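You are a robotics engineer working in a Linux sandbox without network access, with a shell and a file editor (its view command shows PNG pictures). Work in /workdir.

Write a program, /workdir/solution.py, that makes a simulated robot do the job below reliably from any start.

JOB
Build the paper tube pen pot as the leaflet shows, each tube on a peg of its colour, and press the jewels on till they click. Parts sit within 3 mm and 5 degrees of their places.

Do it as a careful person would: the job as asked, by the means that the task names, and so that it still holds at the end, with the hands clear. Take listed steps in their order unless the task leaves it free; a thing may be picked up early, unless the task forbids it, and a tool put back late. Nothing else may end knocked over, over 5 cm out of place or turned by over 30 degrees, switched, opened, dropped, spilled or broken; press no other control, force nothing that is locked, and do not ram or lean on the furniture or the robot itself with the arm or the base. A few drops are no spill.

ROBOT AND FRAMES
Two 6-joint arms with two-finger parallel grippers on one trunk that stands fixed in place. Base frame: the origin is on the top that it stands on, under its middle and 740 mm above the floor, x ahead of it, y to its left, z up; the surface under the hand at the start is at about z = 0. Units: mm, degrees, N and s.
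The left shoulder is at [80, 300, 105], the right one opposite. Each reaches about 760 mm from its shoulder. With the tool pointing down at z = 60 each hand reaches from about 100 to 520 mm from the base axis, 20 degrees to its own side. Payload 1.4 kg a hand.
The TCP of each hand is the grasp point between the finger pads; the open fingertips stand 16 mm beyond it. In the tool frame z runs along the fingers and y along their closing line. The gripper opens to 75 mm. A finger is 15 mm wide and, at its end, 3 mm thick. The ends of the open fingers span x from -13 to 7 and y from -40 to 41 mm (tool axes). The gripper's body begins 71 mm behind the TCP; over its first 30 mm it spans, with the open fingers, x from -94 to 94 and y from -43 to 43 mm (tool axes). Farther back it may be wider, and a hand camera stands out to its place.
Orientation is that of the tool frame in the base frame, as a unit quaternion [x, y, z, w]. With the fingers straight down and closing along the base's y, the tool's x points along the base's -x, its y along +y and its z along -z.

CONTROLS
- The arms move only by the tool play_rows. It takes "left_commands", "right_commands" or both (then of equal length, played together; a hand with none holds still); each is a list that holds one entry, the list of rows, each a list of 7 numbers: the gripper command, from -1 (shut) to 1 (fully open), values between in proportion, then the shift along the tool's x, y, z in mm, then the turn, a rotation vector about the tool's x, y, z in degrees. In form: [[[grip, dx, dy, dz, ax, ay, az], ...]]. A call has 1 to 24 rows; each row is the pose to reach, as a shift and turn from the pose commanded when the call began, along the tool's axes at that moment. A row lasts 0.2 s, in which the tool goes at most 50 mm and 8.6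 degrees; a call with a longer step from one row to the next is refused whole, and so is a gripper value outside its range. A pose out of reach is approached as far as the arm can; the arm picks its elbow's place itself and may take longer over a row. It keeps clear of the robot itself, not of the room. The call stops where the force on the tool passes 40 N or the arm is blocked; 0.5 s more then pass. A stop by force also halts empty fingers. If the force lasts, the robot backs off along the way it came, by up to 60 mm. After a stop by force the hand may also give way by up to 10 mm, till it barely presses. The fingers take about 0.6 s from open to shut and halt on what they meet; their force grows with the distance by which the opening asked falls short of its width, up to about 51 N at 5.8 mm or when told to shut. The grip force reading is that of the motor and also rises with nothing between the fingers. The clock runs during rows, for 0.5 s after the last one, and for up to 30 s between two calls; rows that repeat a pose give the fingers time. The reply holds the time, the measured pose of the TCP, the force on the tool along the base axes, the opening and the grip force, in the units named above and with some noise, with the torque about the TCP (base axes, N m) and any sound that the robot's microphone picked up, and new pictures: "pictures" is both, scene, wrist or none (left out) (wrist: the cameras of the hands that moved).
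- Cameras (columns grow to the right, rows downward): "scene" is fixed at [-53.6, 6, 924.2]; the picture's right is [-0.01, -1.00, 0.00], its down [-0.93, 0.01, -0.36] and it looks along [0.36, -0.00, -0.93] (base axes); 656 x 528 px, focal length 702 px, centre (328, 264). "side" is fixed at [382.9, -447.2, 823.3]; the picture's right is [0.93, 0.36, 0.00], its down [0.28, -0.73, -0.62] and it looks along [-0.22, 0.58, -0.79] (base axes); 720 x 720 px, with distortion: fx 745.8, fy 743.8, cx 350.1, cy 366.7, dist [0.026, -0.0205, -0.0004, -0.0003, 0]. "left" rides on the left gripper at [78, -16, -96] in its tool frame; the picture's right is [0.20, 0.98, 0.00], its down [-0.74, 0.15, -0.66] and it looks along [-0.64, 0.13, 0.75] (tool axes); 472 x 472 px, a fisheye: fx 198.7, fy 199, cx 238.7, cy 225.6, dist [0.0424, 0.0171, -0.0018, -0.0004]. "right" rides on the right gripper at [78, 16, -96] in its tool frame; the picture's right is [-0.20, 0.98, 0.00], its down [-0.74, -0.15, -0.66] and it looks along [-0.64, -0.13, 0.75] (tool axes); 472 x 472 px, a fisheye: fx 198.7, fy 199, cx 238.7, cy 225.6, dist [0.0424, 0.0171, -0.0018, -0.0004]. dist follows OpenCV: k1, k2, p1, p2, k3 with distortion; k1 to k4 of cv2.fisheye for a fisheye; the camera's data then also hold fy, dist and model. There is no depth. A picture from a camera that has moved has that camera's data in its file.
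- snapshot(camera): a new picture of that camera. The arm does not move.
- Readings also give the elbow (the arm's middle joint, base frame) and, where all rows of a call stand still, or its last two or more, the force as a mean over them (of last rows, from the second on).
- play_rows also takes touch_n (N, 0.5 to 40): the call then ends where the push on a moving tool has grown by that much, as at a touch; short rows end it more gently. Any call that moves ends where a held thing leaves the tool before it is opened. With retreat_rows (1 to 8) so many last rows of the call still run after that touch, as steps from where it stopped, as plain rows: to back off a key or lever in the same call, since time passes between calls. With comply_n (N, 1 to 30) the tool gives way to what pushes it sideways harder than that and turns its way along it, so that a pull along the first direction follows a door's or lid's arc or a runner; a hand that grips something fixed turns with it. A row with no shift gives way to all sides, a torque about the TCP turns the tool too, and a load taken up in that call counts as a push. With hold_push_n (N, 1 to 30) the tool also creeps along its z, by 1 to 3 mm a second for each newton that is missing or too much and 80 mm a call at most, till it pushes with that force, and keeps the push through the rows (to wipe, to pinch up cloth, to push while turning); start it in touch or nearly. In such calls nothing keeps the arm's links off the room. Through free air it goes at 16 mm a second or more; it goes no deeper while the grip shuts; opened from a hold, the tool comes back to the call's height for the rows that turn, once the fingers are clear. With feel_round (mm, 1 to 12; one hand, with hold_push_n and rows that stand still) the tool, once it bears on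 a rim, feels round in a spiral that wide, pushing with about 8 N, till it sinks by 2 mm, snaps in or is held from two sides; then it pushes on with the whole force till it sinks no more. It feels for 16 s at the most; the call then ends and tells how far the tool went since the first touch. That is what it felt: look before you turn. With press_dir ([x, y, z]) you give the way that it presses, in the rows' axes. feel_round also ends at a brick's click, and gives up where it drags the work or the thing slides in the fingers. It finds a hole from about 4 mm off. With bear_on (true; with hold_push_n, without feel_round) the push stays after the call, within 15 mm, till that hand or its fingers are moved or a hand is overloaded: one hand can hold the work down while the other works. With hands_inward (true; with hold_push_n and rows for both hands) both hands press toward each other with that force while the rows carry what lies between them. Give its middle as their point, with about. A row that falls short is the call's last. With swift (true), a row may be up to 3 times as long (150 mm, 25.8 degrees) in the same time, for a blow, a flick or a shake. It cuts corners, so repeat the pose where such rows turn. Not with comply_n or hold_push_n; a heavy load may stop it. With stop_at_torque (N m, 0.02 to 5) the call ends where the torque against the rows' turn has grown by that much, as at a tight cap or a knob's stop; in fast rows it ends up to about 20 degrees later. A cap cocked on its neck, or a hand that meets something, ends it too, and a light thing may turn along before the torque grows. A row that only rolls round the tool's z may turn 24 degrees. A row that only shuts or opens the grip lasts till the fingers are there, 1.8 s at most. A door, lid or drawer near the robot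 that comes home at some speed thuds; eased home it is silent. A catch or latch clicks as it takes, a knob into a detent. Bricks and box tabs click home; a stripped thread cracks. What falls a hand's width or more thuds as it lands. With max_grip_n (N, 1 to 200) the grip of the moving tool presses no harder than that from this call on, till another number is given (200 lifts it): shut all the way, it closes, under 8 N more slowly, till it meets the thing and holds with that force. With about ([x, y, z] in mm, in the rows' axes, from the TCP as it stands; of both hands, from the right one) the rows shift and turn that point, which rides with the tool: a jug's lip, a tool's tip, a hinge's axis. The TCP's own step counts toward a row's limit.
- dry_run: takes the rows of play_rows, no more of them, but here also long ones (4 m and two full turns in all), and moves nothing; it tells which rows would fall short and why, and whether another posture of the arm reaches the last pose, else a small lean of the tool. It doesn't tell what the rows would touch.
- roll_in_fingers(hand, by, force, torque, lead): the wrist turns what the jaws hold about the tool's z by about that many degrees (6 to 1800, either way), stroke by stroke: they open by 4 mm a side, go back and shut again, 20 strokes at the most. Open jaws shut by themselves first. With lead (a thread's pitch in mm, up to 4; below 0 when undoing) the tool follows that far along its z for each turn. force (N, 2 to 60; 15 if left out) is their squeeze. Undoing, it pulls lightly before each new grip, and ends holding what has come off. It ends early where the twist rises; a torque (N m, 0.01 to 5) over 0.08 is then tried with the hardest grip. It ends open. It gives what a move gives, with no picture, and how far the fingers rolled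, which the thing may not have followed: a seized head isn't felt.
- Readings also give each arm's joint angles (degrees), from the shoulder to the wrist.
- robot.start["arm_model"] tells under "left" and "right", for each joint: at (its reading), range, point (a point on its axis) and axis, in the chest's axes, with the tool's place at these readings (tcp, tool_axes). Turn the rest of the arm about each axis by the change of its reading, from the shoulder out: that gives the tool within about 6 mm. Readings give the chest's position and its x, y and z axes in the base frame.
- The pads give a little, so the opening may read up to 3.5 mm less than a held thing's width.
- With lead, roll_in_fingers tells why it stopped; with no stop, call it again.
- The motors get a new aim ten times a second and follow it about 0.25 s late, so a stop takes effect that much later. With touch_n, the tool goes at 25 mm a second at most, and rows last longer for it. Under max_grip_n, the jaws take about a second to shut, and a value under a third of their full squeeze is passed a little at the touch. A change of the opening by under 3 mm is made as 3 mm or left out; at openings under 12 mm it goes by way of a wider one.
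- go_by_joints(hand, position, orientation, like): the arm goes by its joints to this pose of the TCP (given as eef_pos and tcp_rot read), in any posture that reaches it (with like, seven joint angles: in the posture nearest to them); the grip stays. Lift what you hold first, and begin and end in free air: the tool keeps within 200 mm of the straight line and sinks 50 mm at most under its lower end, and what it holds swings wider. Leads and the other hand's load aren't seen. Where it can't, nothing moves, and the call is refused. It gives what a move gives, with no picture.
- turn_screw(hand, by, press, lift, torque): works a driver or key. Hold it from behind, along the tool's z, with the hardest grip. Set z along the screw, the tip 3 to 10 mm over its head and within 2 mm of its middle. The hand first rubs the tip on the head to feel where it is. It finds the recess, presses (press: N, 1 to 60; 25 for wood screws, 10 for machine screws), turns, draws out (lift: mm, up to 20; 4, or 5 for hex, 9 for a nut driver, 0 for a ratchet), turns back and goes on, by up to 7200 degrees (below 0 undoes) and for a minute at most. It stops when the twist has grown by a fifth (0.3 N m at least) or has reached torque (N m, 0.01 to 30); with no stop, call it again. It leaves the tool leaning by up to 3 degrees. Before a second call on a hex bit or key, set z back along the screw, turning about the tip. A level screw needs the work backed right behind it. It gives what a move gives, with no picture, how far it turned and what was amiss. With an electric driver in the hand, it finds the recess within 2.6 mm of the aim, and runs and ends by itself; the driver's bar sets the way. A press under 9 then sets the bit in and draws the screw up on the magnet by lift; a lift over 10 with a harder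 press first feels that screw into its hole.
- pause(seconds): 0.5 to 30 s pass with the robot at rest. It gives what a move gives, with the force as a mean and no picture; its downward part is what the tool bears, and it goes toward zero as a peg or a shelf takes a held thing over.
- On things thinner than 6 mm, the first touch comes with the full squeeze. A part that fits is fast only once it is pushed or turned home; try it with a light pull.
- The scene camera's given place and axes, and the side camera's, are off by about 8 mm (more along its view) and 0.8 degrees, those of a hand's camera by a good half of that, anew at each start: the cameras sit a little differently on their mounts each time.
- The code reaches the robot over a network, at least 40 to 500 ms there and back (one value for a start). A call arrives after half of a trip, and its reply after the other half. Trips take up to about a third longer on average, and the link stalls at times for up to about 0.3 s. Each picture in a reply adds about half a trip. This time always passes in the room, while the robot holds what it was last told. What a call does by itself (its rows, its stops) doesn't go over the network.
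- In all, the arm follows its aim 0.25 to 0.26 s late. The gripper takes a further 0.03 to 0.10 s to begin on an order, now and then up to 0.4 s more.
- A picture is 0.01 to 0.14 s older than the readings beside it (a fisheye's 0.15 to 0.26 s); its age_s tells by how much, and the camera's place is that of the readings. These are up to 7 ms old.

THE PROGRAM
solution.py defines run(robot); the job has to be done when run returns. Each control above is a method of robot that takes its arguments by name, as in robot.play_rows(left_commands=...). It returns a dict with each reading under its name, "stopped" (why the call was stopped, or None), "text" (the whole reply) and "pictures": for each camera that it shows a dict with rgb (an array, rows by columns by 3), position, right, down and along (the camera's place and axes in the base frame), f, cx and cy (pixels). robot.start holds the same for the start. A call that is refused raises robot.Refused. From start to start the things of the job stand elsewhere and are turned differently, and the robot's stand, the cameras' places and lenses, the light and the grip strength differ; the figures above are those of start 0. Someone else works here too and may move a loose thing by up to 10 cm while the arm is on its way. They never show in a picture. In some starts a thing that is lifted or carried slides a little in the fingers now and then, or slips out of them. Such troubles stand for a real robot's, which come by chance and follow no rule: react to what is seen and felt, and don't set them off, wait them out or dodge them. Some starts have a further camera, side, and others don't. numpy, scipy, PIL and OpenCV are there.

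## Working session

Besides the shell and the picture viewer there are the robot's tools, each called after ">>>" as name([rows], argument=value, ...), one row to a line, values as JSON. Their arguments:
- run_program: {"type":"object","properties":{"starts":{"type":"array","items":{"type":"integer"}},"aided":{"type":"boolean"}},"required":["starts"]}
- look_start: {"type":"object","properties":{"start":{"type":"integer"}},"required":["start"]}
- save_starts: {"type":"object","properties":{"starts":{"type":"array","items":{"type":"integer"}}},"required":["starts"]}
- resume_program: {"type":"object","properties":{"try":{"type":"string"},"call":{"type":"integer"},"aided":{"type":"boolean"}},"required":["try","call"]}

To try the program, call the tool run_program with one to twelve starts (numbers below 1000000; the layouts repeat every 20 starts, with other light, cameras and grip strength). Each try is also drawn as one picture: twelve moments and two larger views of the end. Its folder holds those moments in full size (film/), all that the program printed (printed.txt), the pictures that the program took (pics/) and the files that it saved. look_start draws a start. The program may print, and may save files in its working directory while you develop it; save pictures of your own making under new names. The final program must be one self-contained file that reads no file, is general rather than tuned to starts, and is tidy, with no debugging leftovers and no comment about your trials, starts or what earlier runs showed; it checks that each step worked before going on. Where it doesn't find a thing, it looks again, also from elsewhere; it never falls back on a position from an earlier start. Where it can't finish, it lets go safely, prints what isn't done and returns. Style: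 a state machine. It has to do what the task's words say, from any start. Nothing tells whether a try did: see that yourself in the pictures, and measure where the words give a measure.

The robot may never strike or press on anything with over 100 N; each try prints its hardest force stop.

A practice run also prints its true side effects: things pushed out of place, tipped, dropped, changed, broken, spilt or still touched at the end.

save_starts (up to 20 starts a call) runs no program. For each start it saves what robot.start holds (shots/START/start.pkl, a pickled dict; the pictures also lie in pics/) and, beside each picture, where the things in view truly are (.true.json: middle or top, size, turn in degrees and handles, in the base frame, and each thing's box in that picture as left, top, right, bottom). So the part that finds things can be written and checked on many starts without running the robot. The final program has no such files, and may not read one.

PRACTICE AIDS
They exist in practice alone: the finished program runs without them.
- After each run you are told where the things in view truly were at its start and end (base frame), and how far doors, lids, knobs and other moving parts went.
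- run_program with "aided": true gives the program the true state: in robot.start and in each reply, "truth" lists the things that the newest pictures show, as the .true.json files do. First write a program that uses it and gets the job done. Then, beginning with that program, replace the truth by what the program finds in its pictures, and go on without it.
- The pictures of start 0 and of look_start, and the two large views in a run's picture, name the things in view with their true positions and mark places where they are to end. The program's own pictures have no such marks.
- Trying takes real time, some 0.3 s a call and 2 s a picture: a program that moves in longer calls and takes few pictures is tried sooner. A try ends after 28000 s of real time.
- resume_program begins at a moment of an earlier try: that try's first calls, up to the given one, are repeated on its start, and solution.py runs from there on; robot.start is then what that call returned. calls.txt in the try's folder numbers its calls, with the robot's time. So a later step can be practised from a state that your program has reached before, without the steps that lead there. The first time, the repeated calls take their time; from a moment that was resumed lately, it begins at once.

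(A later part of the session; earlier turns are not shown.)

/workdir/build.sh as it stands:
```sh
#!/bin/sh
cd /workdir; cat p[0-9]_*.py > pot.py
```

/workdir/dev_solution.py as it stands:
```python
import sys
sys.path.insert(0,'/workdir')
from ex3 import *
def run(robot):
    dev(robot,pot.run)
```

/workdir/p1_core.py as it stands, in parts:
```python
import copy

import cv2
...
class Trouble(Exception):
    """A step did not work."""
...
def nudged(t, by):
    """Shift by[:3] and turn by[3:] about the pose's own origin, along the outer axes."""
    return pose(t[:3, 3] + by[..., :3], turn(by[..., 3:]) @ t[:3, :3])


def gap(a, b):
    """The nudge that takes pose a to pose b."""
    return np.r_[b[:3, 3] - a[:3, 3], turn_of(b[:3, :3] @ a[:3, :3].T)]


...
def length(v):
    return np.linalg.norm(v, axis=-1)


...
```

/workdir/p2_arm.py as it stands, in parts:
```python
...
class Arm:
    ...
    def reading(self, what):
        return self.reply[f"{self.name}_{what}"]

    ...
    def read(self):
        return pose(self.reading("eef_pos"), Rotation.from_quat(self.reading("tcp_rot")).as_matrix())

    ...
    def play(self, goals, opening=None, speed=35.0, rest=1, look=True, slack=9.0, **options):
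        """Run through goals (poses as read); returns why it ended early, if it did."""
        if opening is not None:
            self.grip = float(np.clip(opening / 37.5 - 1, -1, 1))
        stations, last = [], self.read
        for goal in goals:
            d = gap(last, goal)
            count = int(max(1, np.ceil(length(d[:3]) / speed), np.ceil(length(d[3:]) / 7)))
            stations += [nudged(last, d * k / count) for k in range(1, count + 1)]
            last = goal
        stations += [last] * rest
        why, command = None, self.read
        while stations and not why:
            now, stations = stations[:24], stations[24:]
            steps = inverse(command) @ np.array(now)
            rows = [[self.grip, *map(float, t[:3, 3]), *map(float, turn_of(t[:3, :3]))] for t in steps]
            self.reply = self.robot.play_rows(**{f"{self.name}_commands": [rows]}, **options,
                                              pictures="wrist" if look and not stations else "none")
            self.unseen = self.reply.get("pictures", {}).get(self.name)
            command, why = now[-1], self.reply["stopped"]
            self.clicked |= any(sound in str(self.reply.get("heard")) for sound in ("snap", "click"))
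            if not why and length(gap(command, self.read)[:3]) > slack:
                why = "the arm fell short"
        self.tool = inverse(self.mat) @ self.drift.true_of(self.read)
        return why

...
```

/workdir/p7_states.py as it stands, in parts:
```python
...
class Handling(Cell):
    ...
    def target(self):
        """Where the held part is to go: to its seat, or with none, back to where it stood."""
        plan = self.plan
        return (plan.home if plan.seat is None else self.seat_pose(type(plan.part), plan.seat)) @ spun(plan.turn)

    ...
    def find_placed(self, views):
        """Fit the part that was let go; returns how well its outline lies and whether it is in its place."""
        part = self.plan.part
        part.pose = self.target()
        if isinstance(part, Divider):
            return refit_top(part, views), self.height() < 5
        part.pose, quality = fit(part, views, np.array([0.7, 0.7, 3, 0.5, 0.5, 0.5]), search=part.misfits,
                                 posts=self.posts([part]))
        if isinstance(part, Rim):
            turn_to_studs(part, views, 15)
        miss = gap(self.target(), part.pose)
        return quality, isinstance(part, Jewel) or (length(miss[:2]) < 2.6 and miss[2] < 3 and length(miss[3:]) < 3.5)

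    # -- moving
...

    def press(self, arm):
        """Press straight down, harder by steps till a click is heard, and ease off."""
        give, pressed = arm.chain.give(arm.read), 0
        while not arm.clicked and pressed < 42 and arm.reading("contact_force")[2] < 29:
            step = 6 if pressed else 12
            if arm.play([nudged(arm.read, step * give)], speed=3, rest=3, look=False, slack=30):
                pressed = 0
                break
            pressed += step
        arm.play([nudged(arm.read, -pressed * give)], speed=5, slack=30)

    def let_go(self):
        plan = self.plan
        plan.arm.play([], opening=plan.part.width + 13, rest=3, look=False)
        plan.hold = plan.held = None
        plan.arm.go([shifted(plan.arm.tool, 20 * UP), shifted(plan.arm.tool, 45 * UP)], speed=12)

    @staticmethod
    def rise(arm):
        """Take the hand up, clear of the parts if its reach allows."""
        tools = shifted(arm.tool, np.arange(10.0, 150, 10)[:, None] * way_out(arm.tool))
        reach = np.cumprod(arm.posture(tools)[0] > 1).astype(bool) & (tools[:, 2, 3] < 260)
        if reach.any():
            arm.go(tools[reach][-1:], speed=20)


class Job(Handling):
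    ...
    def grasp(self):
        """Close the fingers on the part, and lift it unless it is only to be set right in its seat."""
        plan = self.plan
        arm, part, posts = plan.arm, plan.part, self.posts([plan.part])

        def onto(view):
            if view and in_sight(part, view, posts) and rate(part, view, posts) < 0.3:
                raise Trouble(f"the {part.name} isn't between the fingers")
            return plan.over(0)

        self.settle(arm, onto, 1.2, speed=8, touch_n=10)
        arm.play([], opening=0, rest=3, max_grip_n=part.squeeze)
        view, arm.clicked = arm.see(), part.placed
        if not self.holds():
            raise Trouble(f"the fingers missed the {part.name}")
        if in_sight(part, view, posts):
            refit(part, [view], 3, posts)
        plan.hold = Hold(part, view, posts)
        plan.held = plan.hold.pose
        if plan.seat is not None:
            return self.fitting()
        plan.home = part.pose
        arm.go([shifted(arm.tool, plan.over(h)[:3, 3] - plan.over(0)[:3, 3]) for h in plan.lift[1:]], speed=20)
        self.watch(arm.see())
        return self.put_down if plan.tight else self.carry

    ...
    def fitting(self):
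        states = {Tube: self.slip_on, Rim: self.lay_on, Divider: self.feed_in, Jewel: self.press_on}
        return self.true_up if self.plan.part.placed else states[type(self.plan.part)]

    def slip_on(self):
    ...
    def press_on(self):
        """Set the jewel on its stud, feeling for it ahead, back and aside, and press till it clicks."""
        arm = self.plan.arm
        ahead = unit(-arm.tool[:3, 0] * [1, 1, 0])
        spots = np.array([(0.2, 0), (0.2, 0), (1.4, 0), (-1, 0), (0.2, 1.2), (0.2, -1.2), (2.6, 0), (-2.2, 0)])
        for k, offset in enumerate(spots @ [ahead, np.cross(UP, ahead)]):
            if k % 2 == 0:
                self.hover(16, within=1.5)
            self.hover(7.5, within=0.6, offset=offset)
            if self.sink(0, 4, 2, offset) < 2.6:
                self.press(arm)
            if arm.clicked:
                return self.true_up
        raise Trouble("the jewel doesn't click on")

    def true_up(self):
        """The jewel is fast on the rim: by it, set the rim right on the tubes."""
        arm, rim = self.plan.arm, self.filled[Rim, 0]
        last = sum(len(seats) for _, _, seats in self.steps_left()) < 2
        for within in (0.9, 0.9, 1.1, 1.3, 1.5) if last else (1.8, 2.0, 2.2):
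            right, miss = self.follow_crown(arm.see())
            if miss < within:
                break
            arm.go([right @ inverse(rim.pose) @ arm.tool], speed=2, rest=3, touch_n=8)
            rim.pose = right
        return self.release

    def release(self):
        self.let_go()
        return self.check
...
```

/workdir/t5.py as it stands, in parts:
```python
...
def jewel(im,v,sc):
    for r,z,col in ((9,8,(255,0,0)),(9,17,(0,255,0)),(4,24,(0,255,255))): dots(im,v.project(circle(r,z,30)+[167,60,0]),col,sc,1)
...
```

```bash
cd /workdir && mkdir -p bak3 && cp p[0-9]_*.py bak3/ && python - <<'E'
def sub(f,a,b):
    s=open(f).read(); assert s.count(a)==1,(f,a,s.count(a)); open(f,'w').write(s.replace(a,b))
sub('p1_core.py','import copy\n','''"""Builds the paper tube pen pot: twelve tubes on their pegs, the rim, the divider and four jewels.

The cutting mat's grid tells where each camera truly is, and the parts are found by fitting their outlines in the
pictures. Job, at the end of the file, is the state machine.
"""

import copy
import re
''')
sub('p2_arm.py','''            self.clicked |= any(sound in str(self.reply.get("heard")) for sound in ("snap", "click"))
''','''            for sound in re.findall("snap|click|pop", str(self.reply.get("heard"))):
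                self.clicked = sound != "pop"
''')
f='p7_states.py'
sub(f,'''        miss = gap(self.target(), part.pose)
        return quality, isinstance(part, Jewel) or (length(miss[:2]) < 2.6 and miss[2] < 3 and length(miss[3:]) < 3.5)
''','''        if isinstance(part, Jewel):
            return quality, self.plan.arm.clicked
        miss = gap(self.target(), part.pose)
        return quality, length(miss[:2]) < 2.6 and miss[2] < 3 and length(miss[3:]) < 3.5
''')
sub(f,'''    def press(self, arm):
        """Press straight down, harder by steps till a click is heard, and ease off."""
        give, pressed = arm.chain.give(arm.read), 0
        while not arm.clicked and pressed < 42 and arm.reading("contact_force")[2] < 29:
''','''    @staticmethod
    def press(arm, most):
        """Press straight down, harder by steps till a click is heard, and ease off."""
        give, pressed = arm.chain.give(arm.read), 0
        while not arm.clicked and pressed < most and arm.reading("contact_force")[2] < 29:
''')
sub(f,'''        arm.play([nudged(arm.read, -pressed * give)], speed=5, slack=30)
''','''        borne = np.clip(arm.reading("contact_force")[2] + 4, 0, pressed)
        arm.play([nudged(arm.read, -borne * give)], speed=5, slack=30)
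''')
sub(f,'''        if plan.seat is not None:
            return self.fitting()
''','''        if plan.seat is not None:
            part.placed = False
            self.filled.pop((type(part), plan.seat), None)
            return self.true_up if arm.clicked else self.fitting()
''')
sub(f,'''        states = {Tube: self.slip_on, Rim: self.lay_on, Divider: self.feed_in, Jewel: self.press_on}
        return self.true_up if self.plan.part.placed else states[type(self.plan.part)]
''','''        return {Tube: self.slip_on, Rim: self.lay_on, Divider: self.feed_in, Jewel: self.press_on}[type(self.plan.part)]
''')
sub(f,'''        """Set the jewel on its stud, feeling for it ahead, back and aside, and press till it clicks."""
''','''        """Set the jewel on its stud, feeling for it ahead, back and aside, and press till it clicks.

        The first presses stay below the force at which the pads slide over the jewel.
        """
''')
sub(f,'''        spots = np.array([(0.2, 0), (0.2, 0), (1.4, 0), (-1, 0), (0.2, 1.2), (0.2, -1.2), (2.6, 0), (-2.2, 0)])
''','''        spots = np.array([(0, 0), (0, 0), (1.2, 0), (-1.2, 0), (0, 0), (0, 1.2), (0, -1.2), (2.4, 0), (-2.4, 0)]) + [0.2, 0]
''')
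sub(f,'''                self.press(arm)
''','''                self.press(arm, 24 if k < 4 else 42)
''')
sub(f,'''            rim.pose = right
        return self.release
''','''            rim.pose = right
            if not arm.clicked:
                raise Trouble("the jewel came off its stud")
        return self.release
''')
E
./build.sh; cp dev_solution.py solution.py; python -c "import pot"; cat p4_space.py; sed -n 86,400p p1_core.py
```

```text
# ---------------------------------------------------------------- free space

def finger_at(z):
    return np.interp(z, FINGER[:, 0], FINGER[:, 1]), np.interp(z, FINGER[:, 0], FINGER[:, 2])


def hand_balls(opening, camera):
    """The hand as balls (x, y, z, radius) in the tool's frame: finely, and in a few big ones."""
    fine = []
    for z in (16, 11, 6, 1, -4, -10, -16, -23, -30, -38, -46, -54, -64):
        back, thick = finger_at(z)
        xs = np.linspace(back, FINGER_FRONT, int((FINGER_FRONT - back) / (5.0 if z > -12 else 9.0)) + 2)
        faces = [s * (opening / 2 + t) for s in (1, -1) for t in (0, thick)]
        fine.append(grid(xs, faces, [z], [np.clip(-z / 12, 0, 3)]))
    fine.append(grid(np.linspace(-85, -1, 8), np.linspace(-34, 34, 7), [-75], [10]))
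    wide = max(43.0, opening / 2 + 28) - 14
    big = np.array([[-43, 0, -100, 42], [-43, 0, -135, 40], [*camera + [5, 0, -3], 25]]
                   + [[*k * camera + (1 - k) * np.array([-12, 0, -125]), 12] for k in (0.2, 0.4, 0.6, 0.8)])
    coarse = [grid([-78, -8], [-wide, 0, wide], [-62], [22]), grid([-6], [-opening / 2, opening / 2], [0], [18])]
    return np.vstack(fine + [big]), np.vstack(coarse + [big])


def link_balls(links):
    """An arm as balls, from its links' points: foot and upper arm (8), then forearm and wrist."""
    foot, shoulder, elbow, end, wrist, knuckle = np.moveaxis(links, -2, 0)
    balls = [(foot, 46)] + [(shoulder + k * (elbow - shoulder), r)
                            for k, r in zip(np.linspace(0, 1, 7), (46, 40, 38, 38, 38, 46, 52))]
    balls += [(elbow + k * (end - elbow), 48) for k in np.linspace(0.2, 1, 5)] + [(wrist, 45), (knuckle, 42)]
    return np.stack([np.concatenate([p, np.full(p.shape[:-1] + (1,), r)], -1) for p, r in balls], -2)


def carried(tools, balls):
    places = apply(tools, balls[:, :3])
    return np.concatenate([places, np.broadcast_to(balls[:, 3:], places.shape[:-1] + (1,))], -1)


def between(a, b):
    """The least gap between two sets of balls, for each of a stack of them."""
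    a, b = a[..., :, None, :], b[..., None, :, :]
    return (length(a[..., :3] - b[..., :3]) - a[..., 3] - b[..., 3]).min((-1, -2))


def post_gaps(points, posts):
    """The distance to the nearest post. A post stands on a stretch: (u, v, u, v, radius, top)."""
    points = points.astype(np.float32)
    out = np.full(points.shape[:-1], 99.0, np.float32)
    for u0, v0, u1, v1, radius, top in np.float32(posts):
        near = ((points[..., 2] < top + 70) & (np.abs(points[..., 0] - (u0 + u1) / 2) < abs(u1 - u0) / 2 + radius + 70)
                & (np.abs(points[..., 1] - (v0 + v1) / 2) < abs(v1 - v0) / 2 + radius + 70))
        u, v, z = (points[near] - np.float32([u0, v0, top])).T
        k = np.clip((u * (u1 - u0) + v * (v1 - v0)) / ((u1 - u0) ** 2 + (v1 - v0) ** 2 + 1e-6), 0, 1)
        aside = np.hypot(u - k * (u1 - u0), v - k * (v1 - v0)) - radius
        out[near] = np.minimum(out[near], np.hypot(np.maximum(aside, 0), np.maximum(z, 0))
                               + np.minimum(np.maximum(aside, z), 0))
    return out


class Space:
    """What one arm has to keep clear of, with what it holds."""

    def __init__(self, arm, other, posts, opening, load=None):
        self.arm, self.posts, self.leeway = arm, posts, 0.0
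        self.fine, self.coarse = hand_balls(opening, arm.mount[:3, 3])
        self.load = np.zeros((0, 4)) if load is None else load
        self.trunk = inverse(arm.mat)[:2, 3]
        self.sideways = max(ELBOW_ROOM, abs(arm.foot[1]) + 95)
        self.other = np.vstack([link_balls(other.posture(other.tool[None])[2][0]),
                                carried(other.tool, hand_balls(other.opening, other.mount[:3, 3])[1])])

    def clearance(self, tools, least_room=-10.0):
        """The least gap in mm for each tool pose, less a margin to the robot itself; and the joints' room."""
        room, _, links = self.arm.posture(tools)
        out = np.full(len(tools), -99.0)
        fit = room > least_room
        if fit.any():
            tools, links = tools[fit], link_balls(links[fit])
            hand = carried(tools, np.vstack([self.coarse, self.load[::3]]))
            balls = np.concatenate([carried(tools, np.vstack([self.fine, self.load])), links[:, 4:]], 1)
            slope = np.radians(LEAFLET_SLOPE)
            leaflet = (LEAFLET_U - balls[..., 0]) * np.sin(slope) + balls[..., 2] * np.cos(slope)
            things = np.minimum.reduce([post_gaps(balls[..., :3], self.posts), leaflet, WALL_U - balls[..., 0],
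                                        balls[..., 2] - MAT_Z + 3, self.sideways - np.abs(balls[..., 1])])
            whole = np.concatenate([hand, links[:, 3:]], 1)
            trunk = post_gaps(whole[..., :3], [[*self.trunk, *self.trunk, r, top] for r, top in ((52, 115), (24, 900))])
            body = np.minimum.reduce([between(hand, links[:, :8]), between(whole, self.other) - 30,
                                      (trunk - whole[..., 3]).min(1) - 6])
            out[fit] = np.minimum((things - balls[..., 3]).min(1), body - 6)
        return out, room

    def cost(self, tools, margin):
        """How ill each pose suits the arm and its camera; infinite if it is out of reach or nearer than margin."""
        gaps, room = self.clearance(tools, 0.0)
        roll = self.arm.posture(tools)[1]
        eyes = tools @ self.arm.mount
        rays = unit(grid(np.linspace(-1.2, 1.2, 7), [-1.6, -1.0, -0.6, -0.3], [1]))
        floor = eyes[:, None, :3, 3] + GridMarks.hits(eyes[:, :3, 3], eyes[:, :3, :3], rays)
        blind = np.maximum(0.4 - on_open_mat(floor, 10).mean(1), 0)
        cost = (np.clip(1 - (gaps - margin) / 10, 0, 1) ** 2 * 3 + np.clip(1 - room / 12, 0, 1) ** 2 * 3
                + (roll / 90) ** 2 + 8 * blind)
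        return np.where(np.minimum(gaps - margin, room - 2.5) >= -self.leeway, cost, np.inf)

    def _polar(self, tool, order="ZYX"):
        d = tool[:3, 3] - self.arm.foot * [1, 1, 0]
        swing = self.arm.ahead + wrap(np.degrees(np.arctan2(d[1], d[0])) - self.arm.ahead)
        own = Rotation.from_matrix(turn(-swing * UP) @ tool[:3, :3] @ DOWN).as_euler(order, degrees=True)
        return np.r_[swing, np.hypot(d[0], d[1]), d[2], own[[order.index(k) for k in "ZYX"]]]

    def tools_at(self, polar, order="ZYX"):
        """Tool poses from (swing, reach, height, heading off the swing, minus pitch, lean), turned in this order."""
        own = Rotation.from_euler(order, polar[:, [3 + "ZYX".index(k) for k in order]], degrees=True).as_matrix()
        return shifted(spun(polar[:, 0]) @ pose(polar[:, [1, 1, 2]] * [1, 0, 1], own @ DOWN), self.arm.foot * [1, 1, 0])

    def _leg(self, a, b, step, order):
        size = np.abs(b - a) * [np.radians(max(a[1], b[1])), 1, 1, 2.2, 2.2, 2.2]
        count = int(max(length(size[:3]), length(size[3:])) / step) + 1
        return self.tools_at(a + np.arange(1, count + 1)[:, None] / count * (b - a), order)

    def _ways(self, goal):
        """Ways to goal, the plainest first: those that keep a held part upright, and those that suit the wrist's joints."""
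        ends = {order: (self._polar(self.arm.tool, order), self._polar(goal, order)) for order in ("ZYX", "YXZ")}
        for order, (start, end) in ends.items():
            yield [start, end], order
            for rise, pitch in grid([0, 15, 30, 50, 75, 105], [0, 12, 24]):
                top = max(start[2], end[2]) + rise
                yield [start] + [np.r_[c[:2], top, c[3], c[4] - pitch, c[5]] for c in (start, end)] + [end], order
        chance = np.random.default_rng(0)
        for spread in np.linspace(0.4, 1.6, 300):
            jolts = chance.normal(size=(3, 6)) * [8, 35, 35, 20, 10, 0] * spread + [0, 0, 25, 0, -8, 0]
            for order, (start, end) in ends.items():
                yield [start, start + jolts[0] * 0.6, (start + end) / 2 + jolts[1], end + jolts[2] * 0.6, end], order

    def route(self, goal, margin=8.0):
        """Tool poses that lead clear of everything from where the tool is to goal."""
        gaps, rooms = self.clearance(np.array([self.arm.tool, goal]))
        if rooms[1] < 0:
            raise Trouble("that place is out of reach")
        tight, cramped = np.minimum(gaps - 1, margin), min(rooms.min() - 0.5, 2)
        for way, order in self._ways(goal):
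            for i, (a, b) in enumerate(zip(way[:-1], way[1:])):
                tools = self._leg(a, b, 9.0, order)
                need = np.full(len(tools), margin)
                for k, leg in ((0, 0), (1, len(way) - 2)):
                    if i == leg:
                        off = length(tools[:, :3, 3] - (self.arm.tool, goal)[k][:3, 3])
                        need = np.minimum(need, tight[k] + 0.4 * np.maximum(off - 30, 0))
                gaps, rooms = self.clearance(tools)
                if (gaps < need).any() or rooms.min() < cramped:
                    break
            else:
                legs = [self._leg(a, b, 30.0, order) for a, b in zip(way[:-1], way[1:]) if np.abs(a - b).max() > 0.1]
                return [t for leg in legs for t in (*leg, leg[-1])]
        raise Trouble("there is no free way")
def shifted(t, by):
    return pose(t[..., :3, 3] + by, t[..., :3, :3])


def nudged(t, by):
    """Shift by[:3] and turn by[3:] about the pose's own origin, along the outer axes."""
    return pose(t[:3, 3] + by[..., :3], turn(by[..., 3:]) @ t[:3, :3])


def gap(a, b):
    """The nudge that takes pose a to pose b."""
    return np.r_[b[:3, 3] - a[:3, 3], turn_of(b[:3, :3] @ a[:3, :3].T)]


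def tilt_of(t):
    return np.degrees(np.arccos(np.clip(t[..., 2, 2], -1, 1)))


def heading_of(t):
    """The way that a pose's z leans."""
    return np.degrees(np.arctan2(t[..., 1, 2], t[..., 0, 2]))


def tool_axes(heading, pitch):
    """Fingers down and leaning by pitch toward heading, closing level."""
    return turn(np.multiply.outer(heading, UP)) @ turn(np.multiply.outer(pitch, [0, -1, 0])) @ DOWN


def spun(angles):
    """Poses turned about z by these angles."""
    return pose(axes=turn(np.multiply.outer(angles, UP)))


def grid(*axes):
    return np.stack(np.meshgrid(*axes, indexing="ij"), -1).reshape(-1, len(axes)).astype(float)


def nudges(**steps):
    """All combinations of the listed shifts (x, y, z) and turns (rx, ry, rz)."""
    return grid(*(steps.get(k, [0]) for k in ("x", "y", "z", "rx", "ry", "rz")))


def span(most, step):
    return np.arange(-most, most + step / 2, step)


def length(v):
    return np.linalg.norm(v, axis=-1)


def unit(v):
    return v / (np.linalg.norm(v, axis=-1, keepdims=True) + 1e-12)


def circle(radius, z=0.0, count=24, start=0.0):
    a = np.radians(start) + np.arange(count) * 2 * np.pi / count
    return np.stack([radius * np.cos(a), radius * np.sin(a), np.full(count, z)], -1)


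def wrap(angle, period=360.0):
    return (angle + period / 2) % period - period / 2


# ---------------------------------------------------------------- cameras

def sample(image, pixels):
    pixels = np.asarray(pixels, np.float32)
    flat = pixels.reshape(-1, 2)
    padded = np.vstack([flat, np.zeros((1000 - len(flat) % 1000, 2), np.float32)])
    out = cv2.remap(image, padded.reshape(-1, 1000, 2), None, cv2.INTER_LINEAR)
    out = out.reshape((-1,) + image.shape[2:])[:len(flat)]
    return out.reshape(pixels.shape[:-1] + image.shape[2:])


class View:
    """A picture with its lens and the camera's pose."""

    def __init__(self, picture):
        self.rgb = picture["rgb"].astype(np.float32)
        self.smooth = cv2.GaussianBlur(self.rgb, (0, 0), 0.6)
        self.logs = np.log(self.smooth + 12)
        axes = np.array([picture["right"], picture["down"], picture["along"]], float).T
        self.pose = pose(picture["position"], Rotation.from_matrix(axes).as_matrix())
        self.focal = np.array([picture["f"], picture.get("fy", picture["f"])])
        self.centre = np.array([picture["cx"], picture["cy"]])
        self.dist = np.r_[picture.get("dist", []), np.zeros(5)][:5]
        self.fisheye = picture.get("model") == "fisheye"
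        self.tool, self.opening, self.sure = None, 0.0, True

    def at(self, new_pose):
        other = copy.copy(self)
        other.pose = new_pose
        return other

    @property
    def eye(self):
        return self.pose[:3, 3]

    def _bend(self, x, y):
        k, r2 = self.dist, x * x + y * y
        return (1 + r2 * (k[0] + r2 * (k[1] + r2 * k[4])),
                2 * k[2] * x * y + k[3] * (r2 + 2 * x * x),
                k[2] * (r2 + 2 * y * y) + 2 * k[3] * x * y)

    def _stretch(self, angle):
        k, a2 = self.dist, np.minimum(angle * angle, 2.5)
        return 1 + a2 * (k[0] + a2 * (k[1] + a2 * (k[2] + a2 * k[3])))

    def project(self, points):
        v = (np.asarray(points, float) - self.eye) @ self.pose[:3, :3]
        if self.fisheye:
            r = np.hypot(v[..., 0], v[..., 1]) + 1e-9
            angle = np.arctan2(r, v[..., 2])
            flat = v[..., :2] * (angle * self._stretch(angle) / r)[..., None]
        else:
            x, y = v[..., 0] / v[..., 2], v[..., 1] / v[..., 2]
            gain, dx, dy = self._bend(x, y)
            flat = np.stack([x * gain + dx, y * gain + dy], -1)
        return flat * self.focal + self.centre

    def own_rays(self, pixels):
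        flat = (np.asarray(pixels, float) - self.centre) / self.focal
        if self.fisheye:
            angle = r = np.hypot(flat[..., 0], flat[..., 1]) + 1e-9
            for _ in range(8):
                angle = r / self._stretch(angle)
            return np.concatenate([flat * (np.sin(angle) / r)[..., None], np.cos(angle)[..., None]], -1)
        x, y = flat[..., 0], flat[..., 1]
        for _ in range(6):
            gain, dx, dy = self._bend(x, y)
            x, y = (flat[..., 0] - dx) / gain, (flat[..., 1] - dy) / gain
        return unit(np.stack([x, y, np.ones_like(x)], -1))

    def on_level(self, pixels, z):
        rays = self.own_rays(pixels) @ self.pose[:3, :3].T
        return self.eye + rays * ((z - self.eye[2]) / np.minimum(rays[..., 2], -1e-3))[..., None]

    def shows(self, pixels):
        size = np.array(self.rgb.shape[1::-1])
        inside = ((pixels > 2) & (pixels < size - 3)).all(-1)
        if self.fisheye:
            inside &= np.linalg.norm(pixels - self.centre, axis=-1) < 0.49 * size[0]
        return inside

    def colours(self, points):
        return sample(self.rgb, self.project(points))

    def hand_mask(self):
        """The pixels that the camera's own hand covers."""
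        mask = np.zeros(self.rgb.shape[:2], np.uint8)
        if self.tool is not None:
            half = self.opening / 2
            shapes = [[[x, s * (half + y), z] for z, back, thick in pair for x in (back, FINGER_FRONT) for y in (0, thick)]
                      for pair in zip(FINGER[:-1], FINGER[1:]) for s in (1, -1)]
            for corners in shapes + [grid([-94, 8], np.linspace(-66, 66, 5), [-54, -75, -135])]:
                pixels = self.project(apply(self.tool, corners)).astype(np.int32)
                cv2.fillConvexPoly(mask, cv2.convexHull(pixels), 255)
        return cv2.dilate(mask, np.ones((5, 5), np.uint8))


# ---------------------------------------------------------------- where a camera is, by the mat's grid

def is_mat_blue(c):
    r, g, b = c[..., 0], c[..., 1], c[..., 2]
    return (b > 1.25 * r + 4) & (g > 1.1 * r) & (b > 1.1 * g) & (g - r > 0.25 * (b - r))


def on_open_mat(p, margin=0.0):
    u, v = p[..., 0], p[..., 1]
    return ((u > MAT_U[0] + margin) & (u < MAT_U[1] - margin) & (np.abs(v) < MAT_V[1] - margin)
            & (np.maximum(np.abs(u), np.abs(v)) > BASE_HALF - 3))


class GridMarks:
    """The thin light lines on blue in one picture, as rays in the camera's axes."""

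    def __init__(self, view):
        smooth = cv2.GaussianBlur(view.rgb, (0, 0), 0.8)
        light = np.log(cv2.GaussianBlur(view.rgb @ np.float32([0.6, 0.4, 0]), (0, 0), 1.0) + 12)
        d1, d2 = np.float32([[-0.5, 0, 0.5]]), np.float32([[1, -2, 1]])
        gx, gy, xx, yy = (cv2.filter2D(light, -1, k) for k in (d1, d1.T, d2, d2.T))
        xy = cv2.filter2D(gx, -1, d1.T)
        bend = (xx + yy) / 2 - np.hypot((xx - yy) / 2, xy)
        at = np.nonzero(bend < -0.02)
        angle = 0.5 * np.arctan2(-2 * xy[at], (yy - xx)[at])
        normal = np.stack([np.cos(angle), np.sin(angle)], -1)
        step = -((gx[at] * normal[:, 0] + gy[at] * normal[:, 1]) / bend[at])[:, None] * normal
        pixels = np.stack(at[::-1], -1) + step
        a, b, mid = (sample(smooth, pixels + s * normal) for s in (2.7, -2.7, 0))
        good = ((np.abs(step).max(1) < 0.55) & is_mat_blue(a) & is_mat_blue(b)
                & (mid[:, 0] > np.maximum(a[:, 0], b[:, 0]) + 3)
                & (np.abs(np.log((a[:, 2] + 5) / (b[:, 2] + 5))) < 0.2))
        pixels, normal = pixels[good], normal[good]
        self.count = len(pixels)
        self.rays = np.array([view.own_rays(pixels + s) for s in (0, 0.5 * normal, normal[:, ::-1] * [0.5, -0.5])])
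        blue = cv2.erode(is_mat_blue(smooth).astype(np.uint8), np.ones((3, 3), np.uint8))
        self.blue = view.own_rays(np.argwhere(blue[::6, ::6])[:, ::-1] * 6.0)

    @staticmethod
    def hits(places, axes, rays):
        v = rays @ np.swapaxes(axes, 1, 2)
        return v * ((MAT_Z - places[:, 2:3]) / np.minimum(v[..., 2], -0.01))[..., None]

    def settle(self, places, axes, scales, count=None):
        """Pull several guesses of the camera's pose onto the grid; rate each."""
        rays = self.rays[:, np.linspace(0, self.count - 1, min(count or self.count, self.count)).astype(int)]
        prior = np.diag([15.0 ** -2] * 3 + [5.0 ** -2] * 3)
        x = np.zeros((len(places), 6))
        for scale in scales:
            p, r = places + x[:, :3], turn(x[:, 3:]) @ axes
            v, across, along = (self.hits(p, r, k) for k in rays)
            across, along, spot = 2 * (across - v), 2 * (along - v), p[:, None] + v
            runs_u = np.abs(along[..., 0]) > np.abs(along[..., 1])
            value, step_a, step_b, reach = (np.where(runs_u, k[..., 1], k[..., 0]) for k in (spot, across, along, v))
            first, last = (np.where(runs_u, GRID_V[i], GRID_U[i]) for i in (0, 1))
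            line = np.clip(first + np.round((value - first) / GRID) * GRID, first, last)
            per_pixel = np.hypot(step_a, step_b) + 1e-6
            miss = (value - line) / per_pixel
            slope = np.stack([~runs_u, runs_u, -reach / v[..., 2]], -1)
            jac = np.concatenate([slope, np.radians(np.cross(v, slope))], -1) / per_pixel[..., None]
            usable = on_open_mat(spot, 13) & (np.abs(step_b) < 0.45 * np.hypot(along[..., 0], along[..., 1]))
            weighted = np.swapaxes(jac * (4 * usable / (1 + (miss / scale) ** 2) ** 2)[..., None], 1, 2)
            info = weighted @ jac + prior
            x = x - np.linalg.solve(info, weighted @ miss[..., None] + (x @ prior)[..., None])[..., 0]
        p, r = places + x[:, :3], turn(x[:, 3:]) @ axes
        return p, r, (usable & (np.abs(miss) < 0.8)).mean(1), info

    def blue_share(self, places, axes):
        return on_open_mat(places[:, None] + self.hits(places, axes, self.blue), -4).mean(1)

    def best(self, places, axes, handicap=None, least=0.55):
        """(pose, covariance) of the guess that fits best, or None."""
        if self.count < 80:
            return None
        p, r, share, _ = self.settle(places, axes, (6, 6, 4, 3, 2, 1.2, 0.8), 250)
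        k = np.argmax(share + self.blue_share(p, r) - (handicap(p, r) if handicap else 0))
        p, r, share, info = self.settle(p[k:k + 1], r[k:k + 1], (1.5, 1, 0.7, 0.6, 0.6))
        if share[0] < least or share[0] * self.count < 70:
            return None
        return pose(p[0], r[0]), np.linalg.inv(info[0])


def find_mat(view):
    """The mat's pose in the base frame and the fixed camera's pose over the mat; None if it isn't seen."""
    marks = GridMarks(view)
    if marks.count < 150:
        return None
    spots = view.eye + marks.hits(view.eye[None], view.pose[None, :3, :3], marks.rays[0])[0]
    turns = turn(np.arange(0, 360, 0.5)[:, None] * UP)
    waves = np.array([np.exp(2j * np.pi * (spots @ r)[:, :2] / GRID).sum(0) for r in turns])
    guesses = []
    for k in np.abs(waves[:180]).sum(1).argmax() + np.arange(0, 720, 180):
        zero = np.angle(waves[k]) * GRID / (2 * np.pi) - [GRID_U[0], GRID_V[0]]
        cells = np.round((np.median(spots @ turns[k], 0)[:2] - zero) / GRID) + grid(span(5, 1), span(5, 1))
        guesses += [pose(turns[k] @ [u, v, 0], turns[k]) for u, v in zero + GRID * cells]
    eyes = np.array([inverse(g) @ view.pose for g in guesses])
    eyes = eyes[np.argsort(-marks.blue_share(eyes[:, :3, 3], eyes[:, :3, :3]))[:12]]
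    found = marks.best(eyes[:, :3, 3], eyes[:, :3, :3], least=0.4)
    if found is None:
        return None
    mat = view.pose @ inverse(found[0])
    level = turn([0, 0, np.degrees(np.arctan2(mat[1, 0], mat[0, 0]))])
    return pose((view.eye - level @ found[0][:3, 3]) * [1, 1, 0], level), found[0]


def locate(view, pivot, wide):
    """The camera's true pose near view.pose, which is mostly wrong by a turn about pivot."""
    angles = np.array([-6, -3, 0, 3, 6.0]) if wide else np.array([-1.5, 0, 1.5])
    turns = turn(grid(angles, angles, angles))
    places, axes = pivot + turns @ (view.eye - pivot), turns @ view.pose[:3, :3]
    own_pivot = apply(inverse(view.pose), pivot)
    marks = GridMarks(view)

    def handicap(p, r):
        return (np.linalg.norm(p + r @ own_pivot - pivot, axis=1) / (250.0 if wide else 60.0)) ** 2

    found = marks.best(places, axes, handicap)
    if found is not None and wide:
        steps = np.array([[u, v, 0] for u in (0, -GRID, GRID) for v in (0, -GRID, GRID)])
        found = marks.best(found[0][:3, 3] + steps, np.tile(found[0][:3, :3], (9, 1, 1)), handicap)
    return found


def fit_mount(view, mirror):
    """The hand camera's true pose on the tool, from the open fingers' outline in view."""
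    spots, runs = [], []
    for finger in FINGER_OUTLINE * [1, mirror, 1]:
        for a, b in zip(finger[:-1], finger[1:]):
            count = int(np.clip(np.linalg.norm(b - a) / 1.5, 3, 10))
            spots.append(a + (np.arange(count)[:, None] + 0.5) / count * (b - a))
            runs.append(np.tile(unit(b - a), (count, 1)))
    spots, runs = np.vstack(spots), np.vstack(runs)
    normal = mirror * unit(view.project(spots + 0.1 * runs) - view.project(spots))[:, ::-1] * [1, -1]
    light = cv2.GaussianBlur(view.rgb.max(2), (0, 0), 0.6)
    logs = np.log(light + 10)
    wide = np.arange(-12, 12.1, 1.0)
    tries = grid(wide, wide, np.arange(-15, 15.1, 3)) @ view.pose[:3, :3].T
    pixels = view.project(spots[None] - tries[:, None])
    rating = np.clip(sample(logs, pixels + 1.5 * normal) - sample(logs, pixels - 1.5 * normal), -0.3, 0.5).mean(1)
    x = np.r_[tries[np.argmax(rating)], 0, 0, 0]
    steps = np.arange(-2.5, 2.51, 0.25)
    for _ in range(3):
        pixels = view.at(nudged(view.pose, x)).project(spots)
        profile = sample(light, pixels[:, None] + steps[:, None] * normal[:, None])
        rise = np.maximum(np.diff(profile, axis=1), 0) ** 2
        edge = pixels + ((rise * (steps[1:] - 0.125)).sum(1) / (rise.sum(1) + 1e-6))[:, None] * normal
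        weight = np.clip((profile[:, -1] - profile[:, 0]) / 25, 0, 1)

        def misses(y):
            off = ((view.at(nudged(view.pose, y)).project(spots) - edge) * normal).sum(1)
            return np.r_[weight * off / 0.3, y[:3] / 20, y[3:] / 0.2]

        x = least_squares(misses, x, loss="cauchy").x
    return nudged(view.pose, x), rating.max()
```

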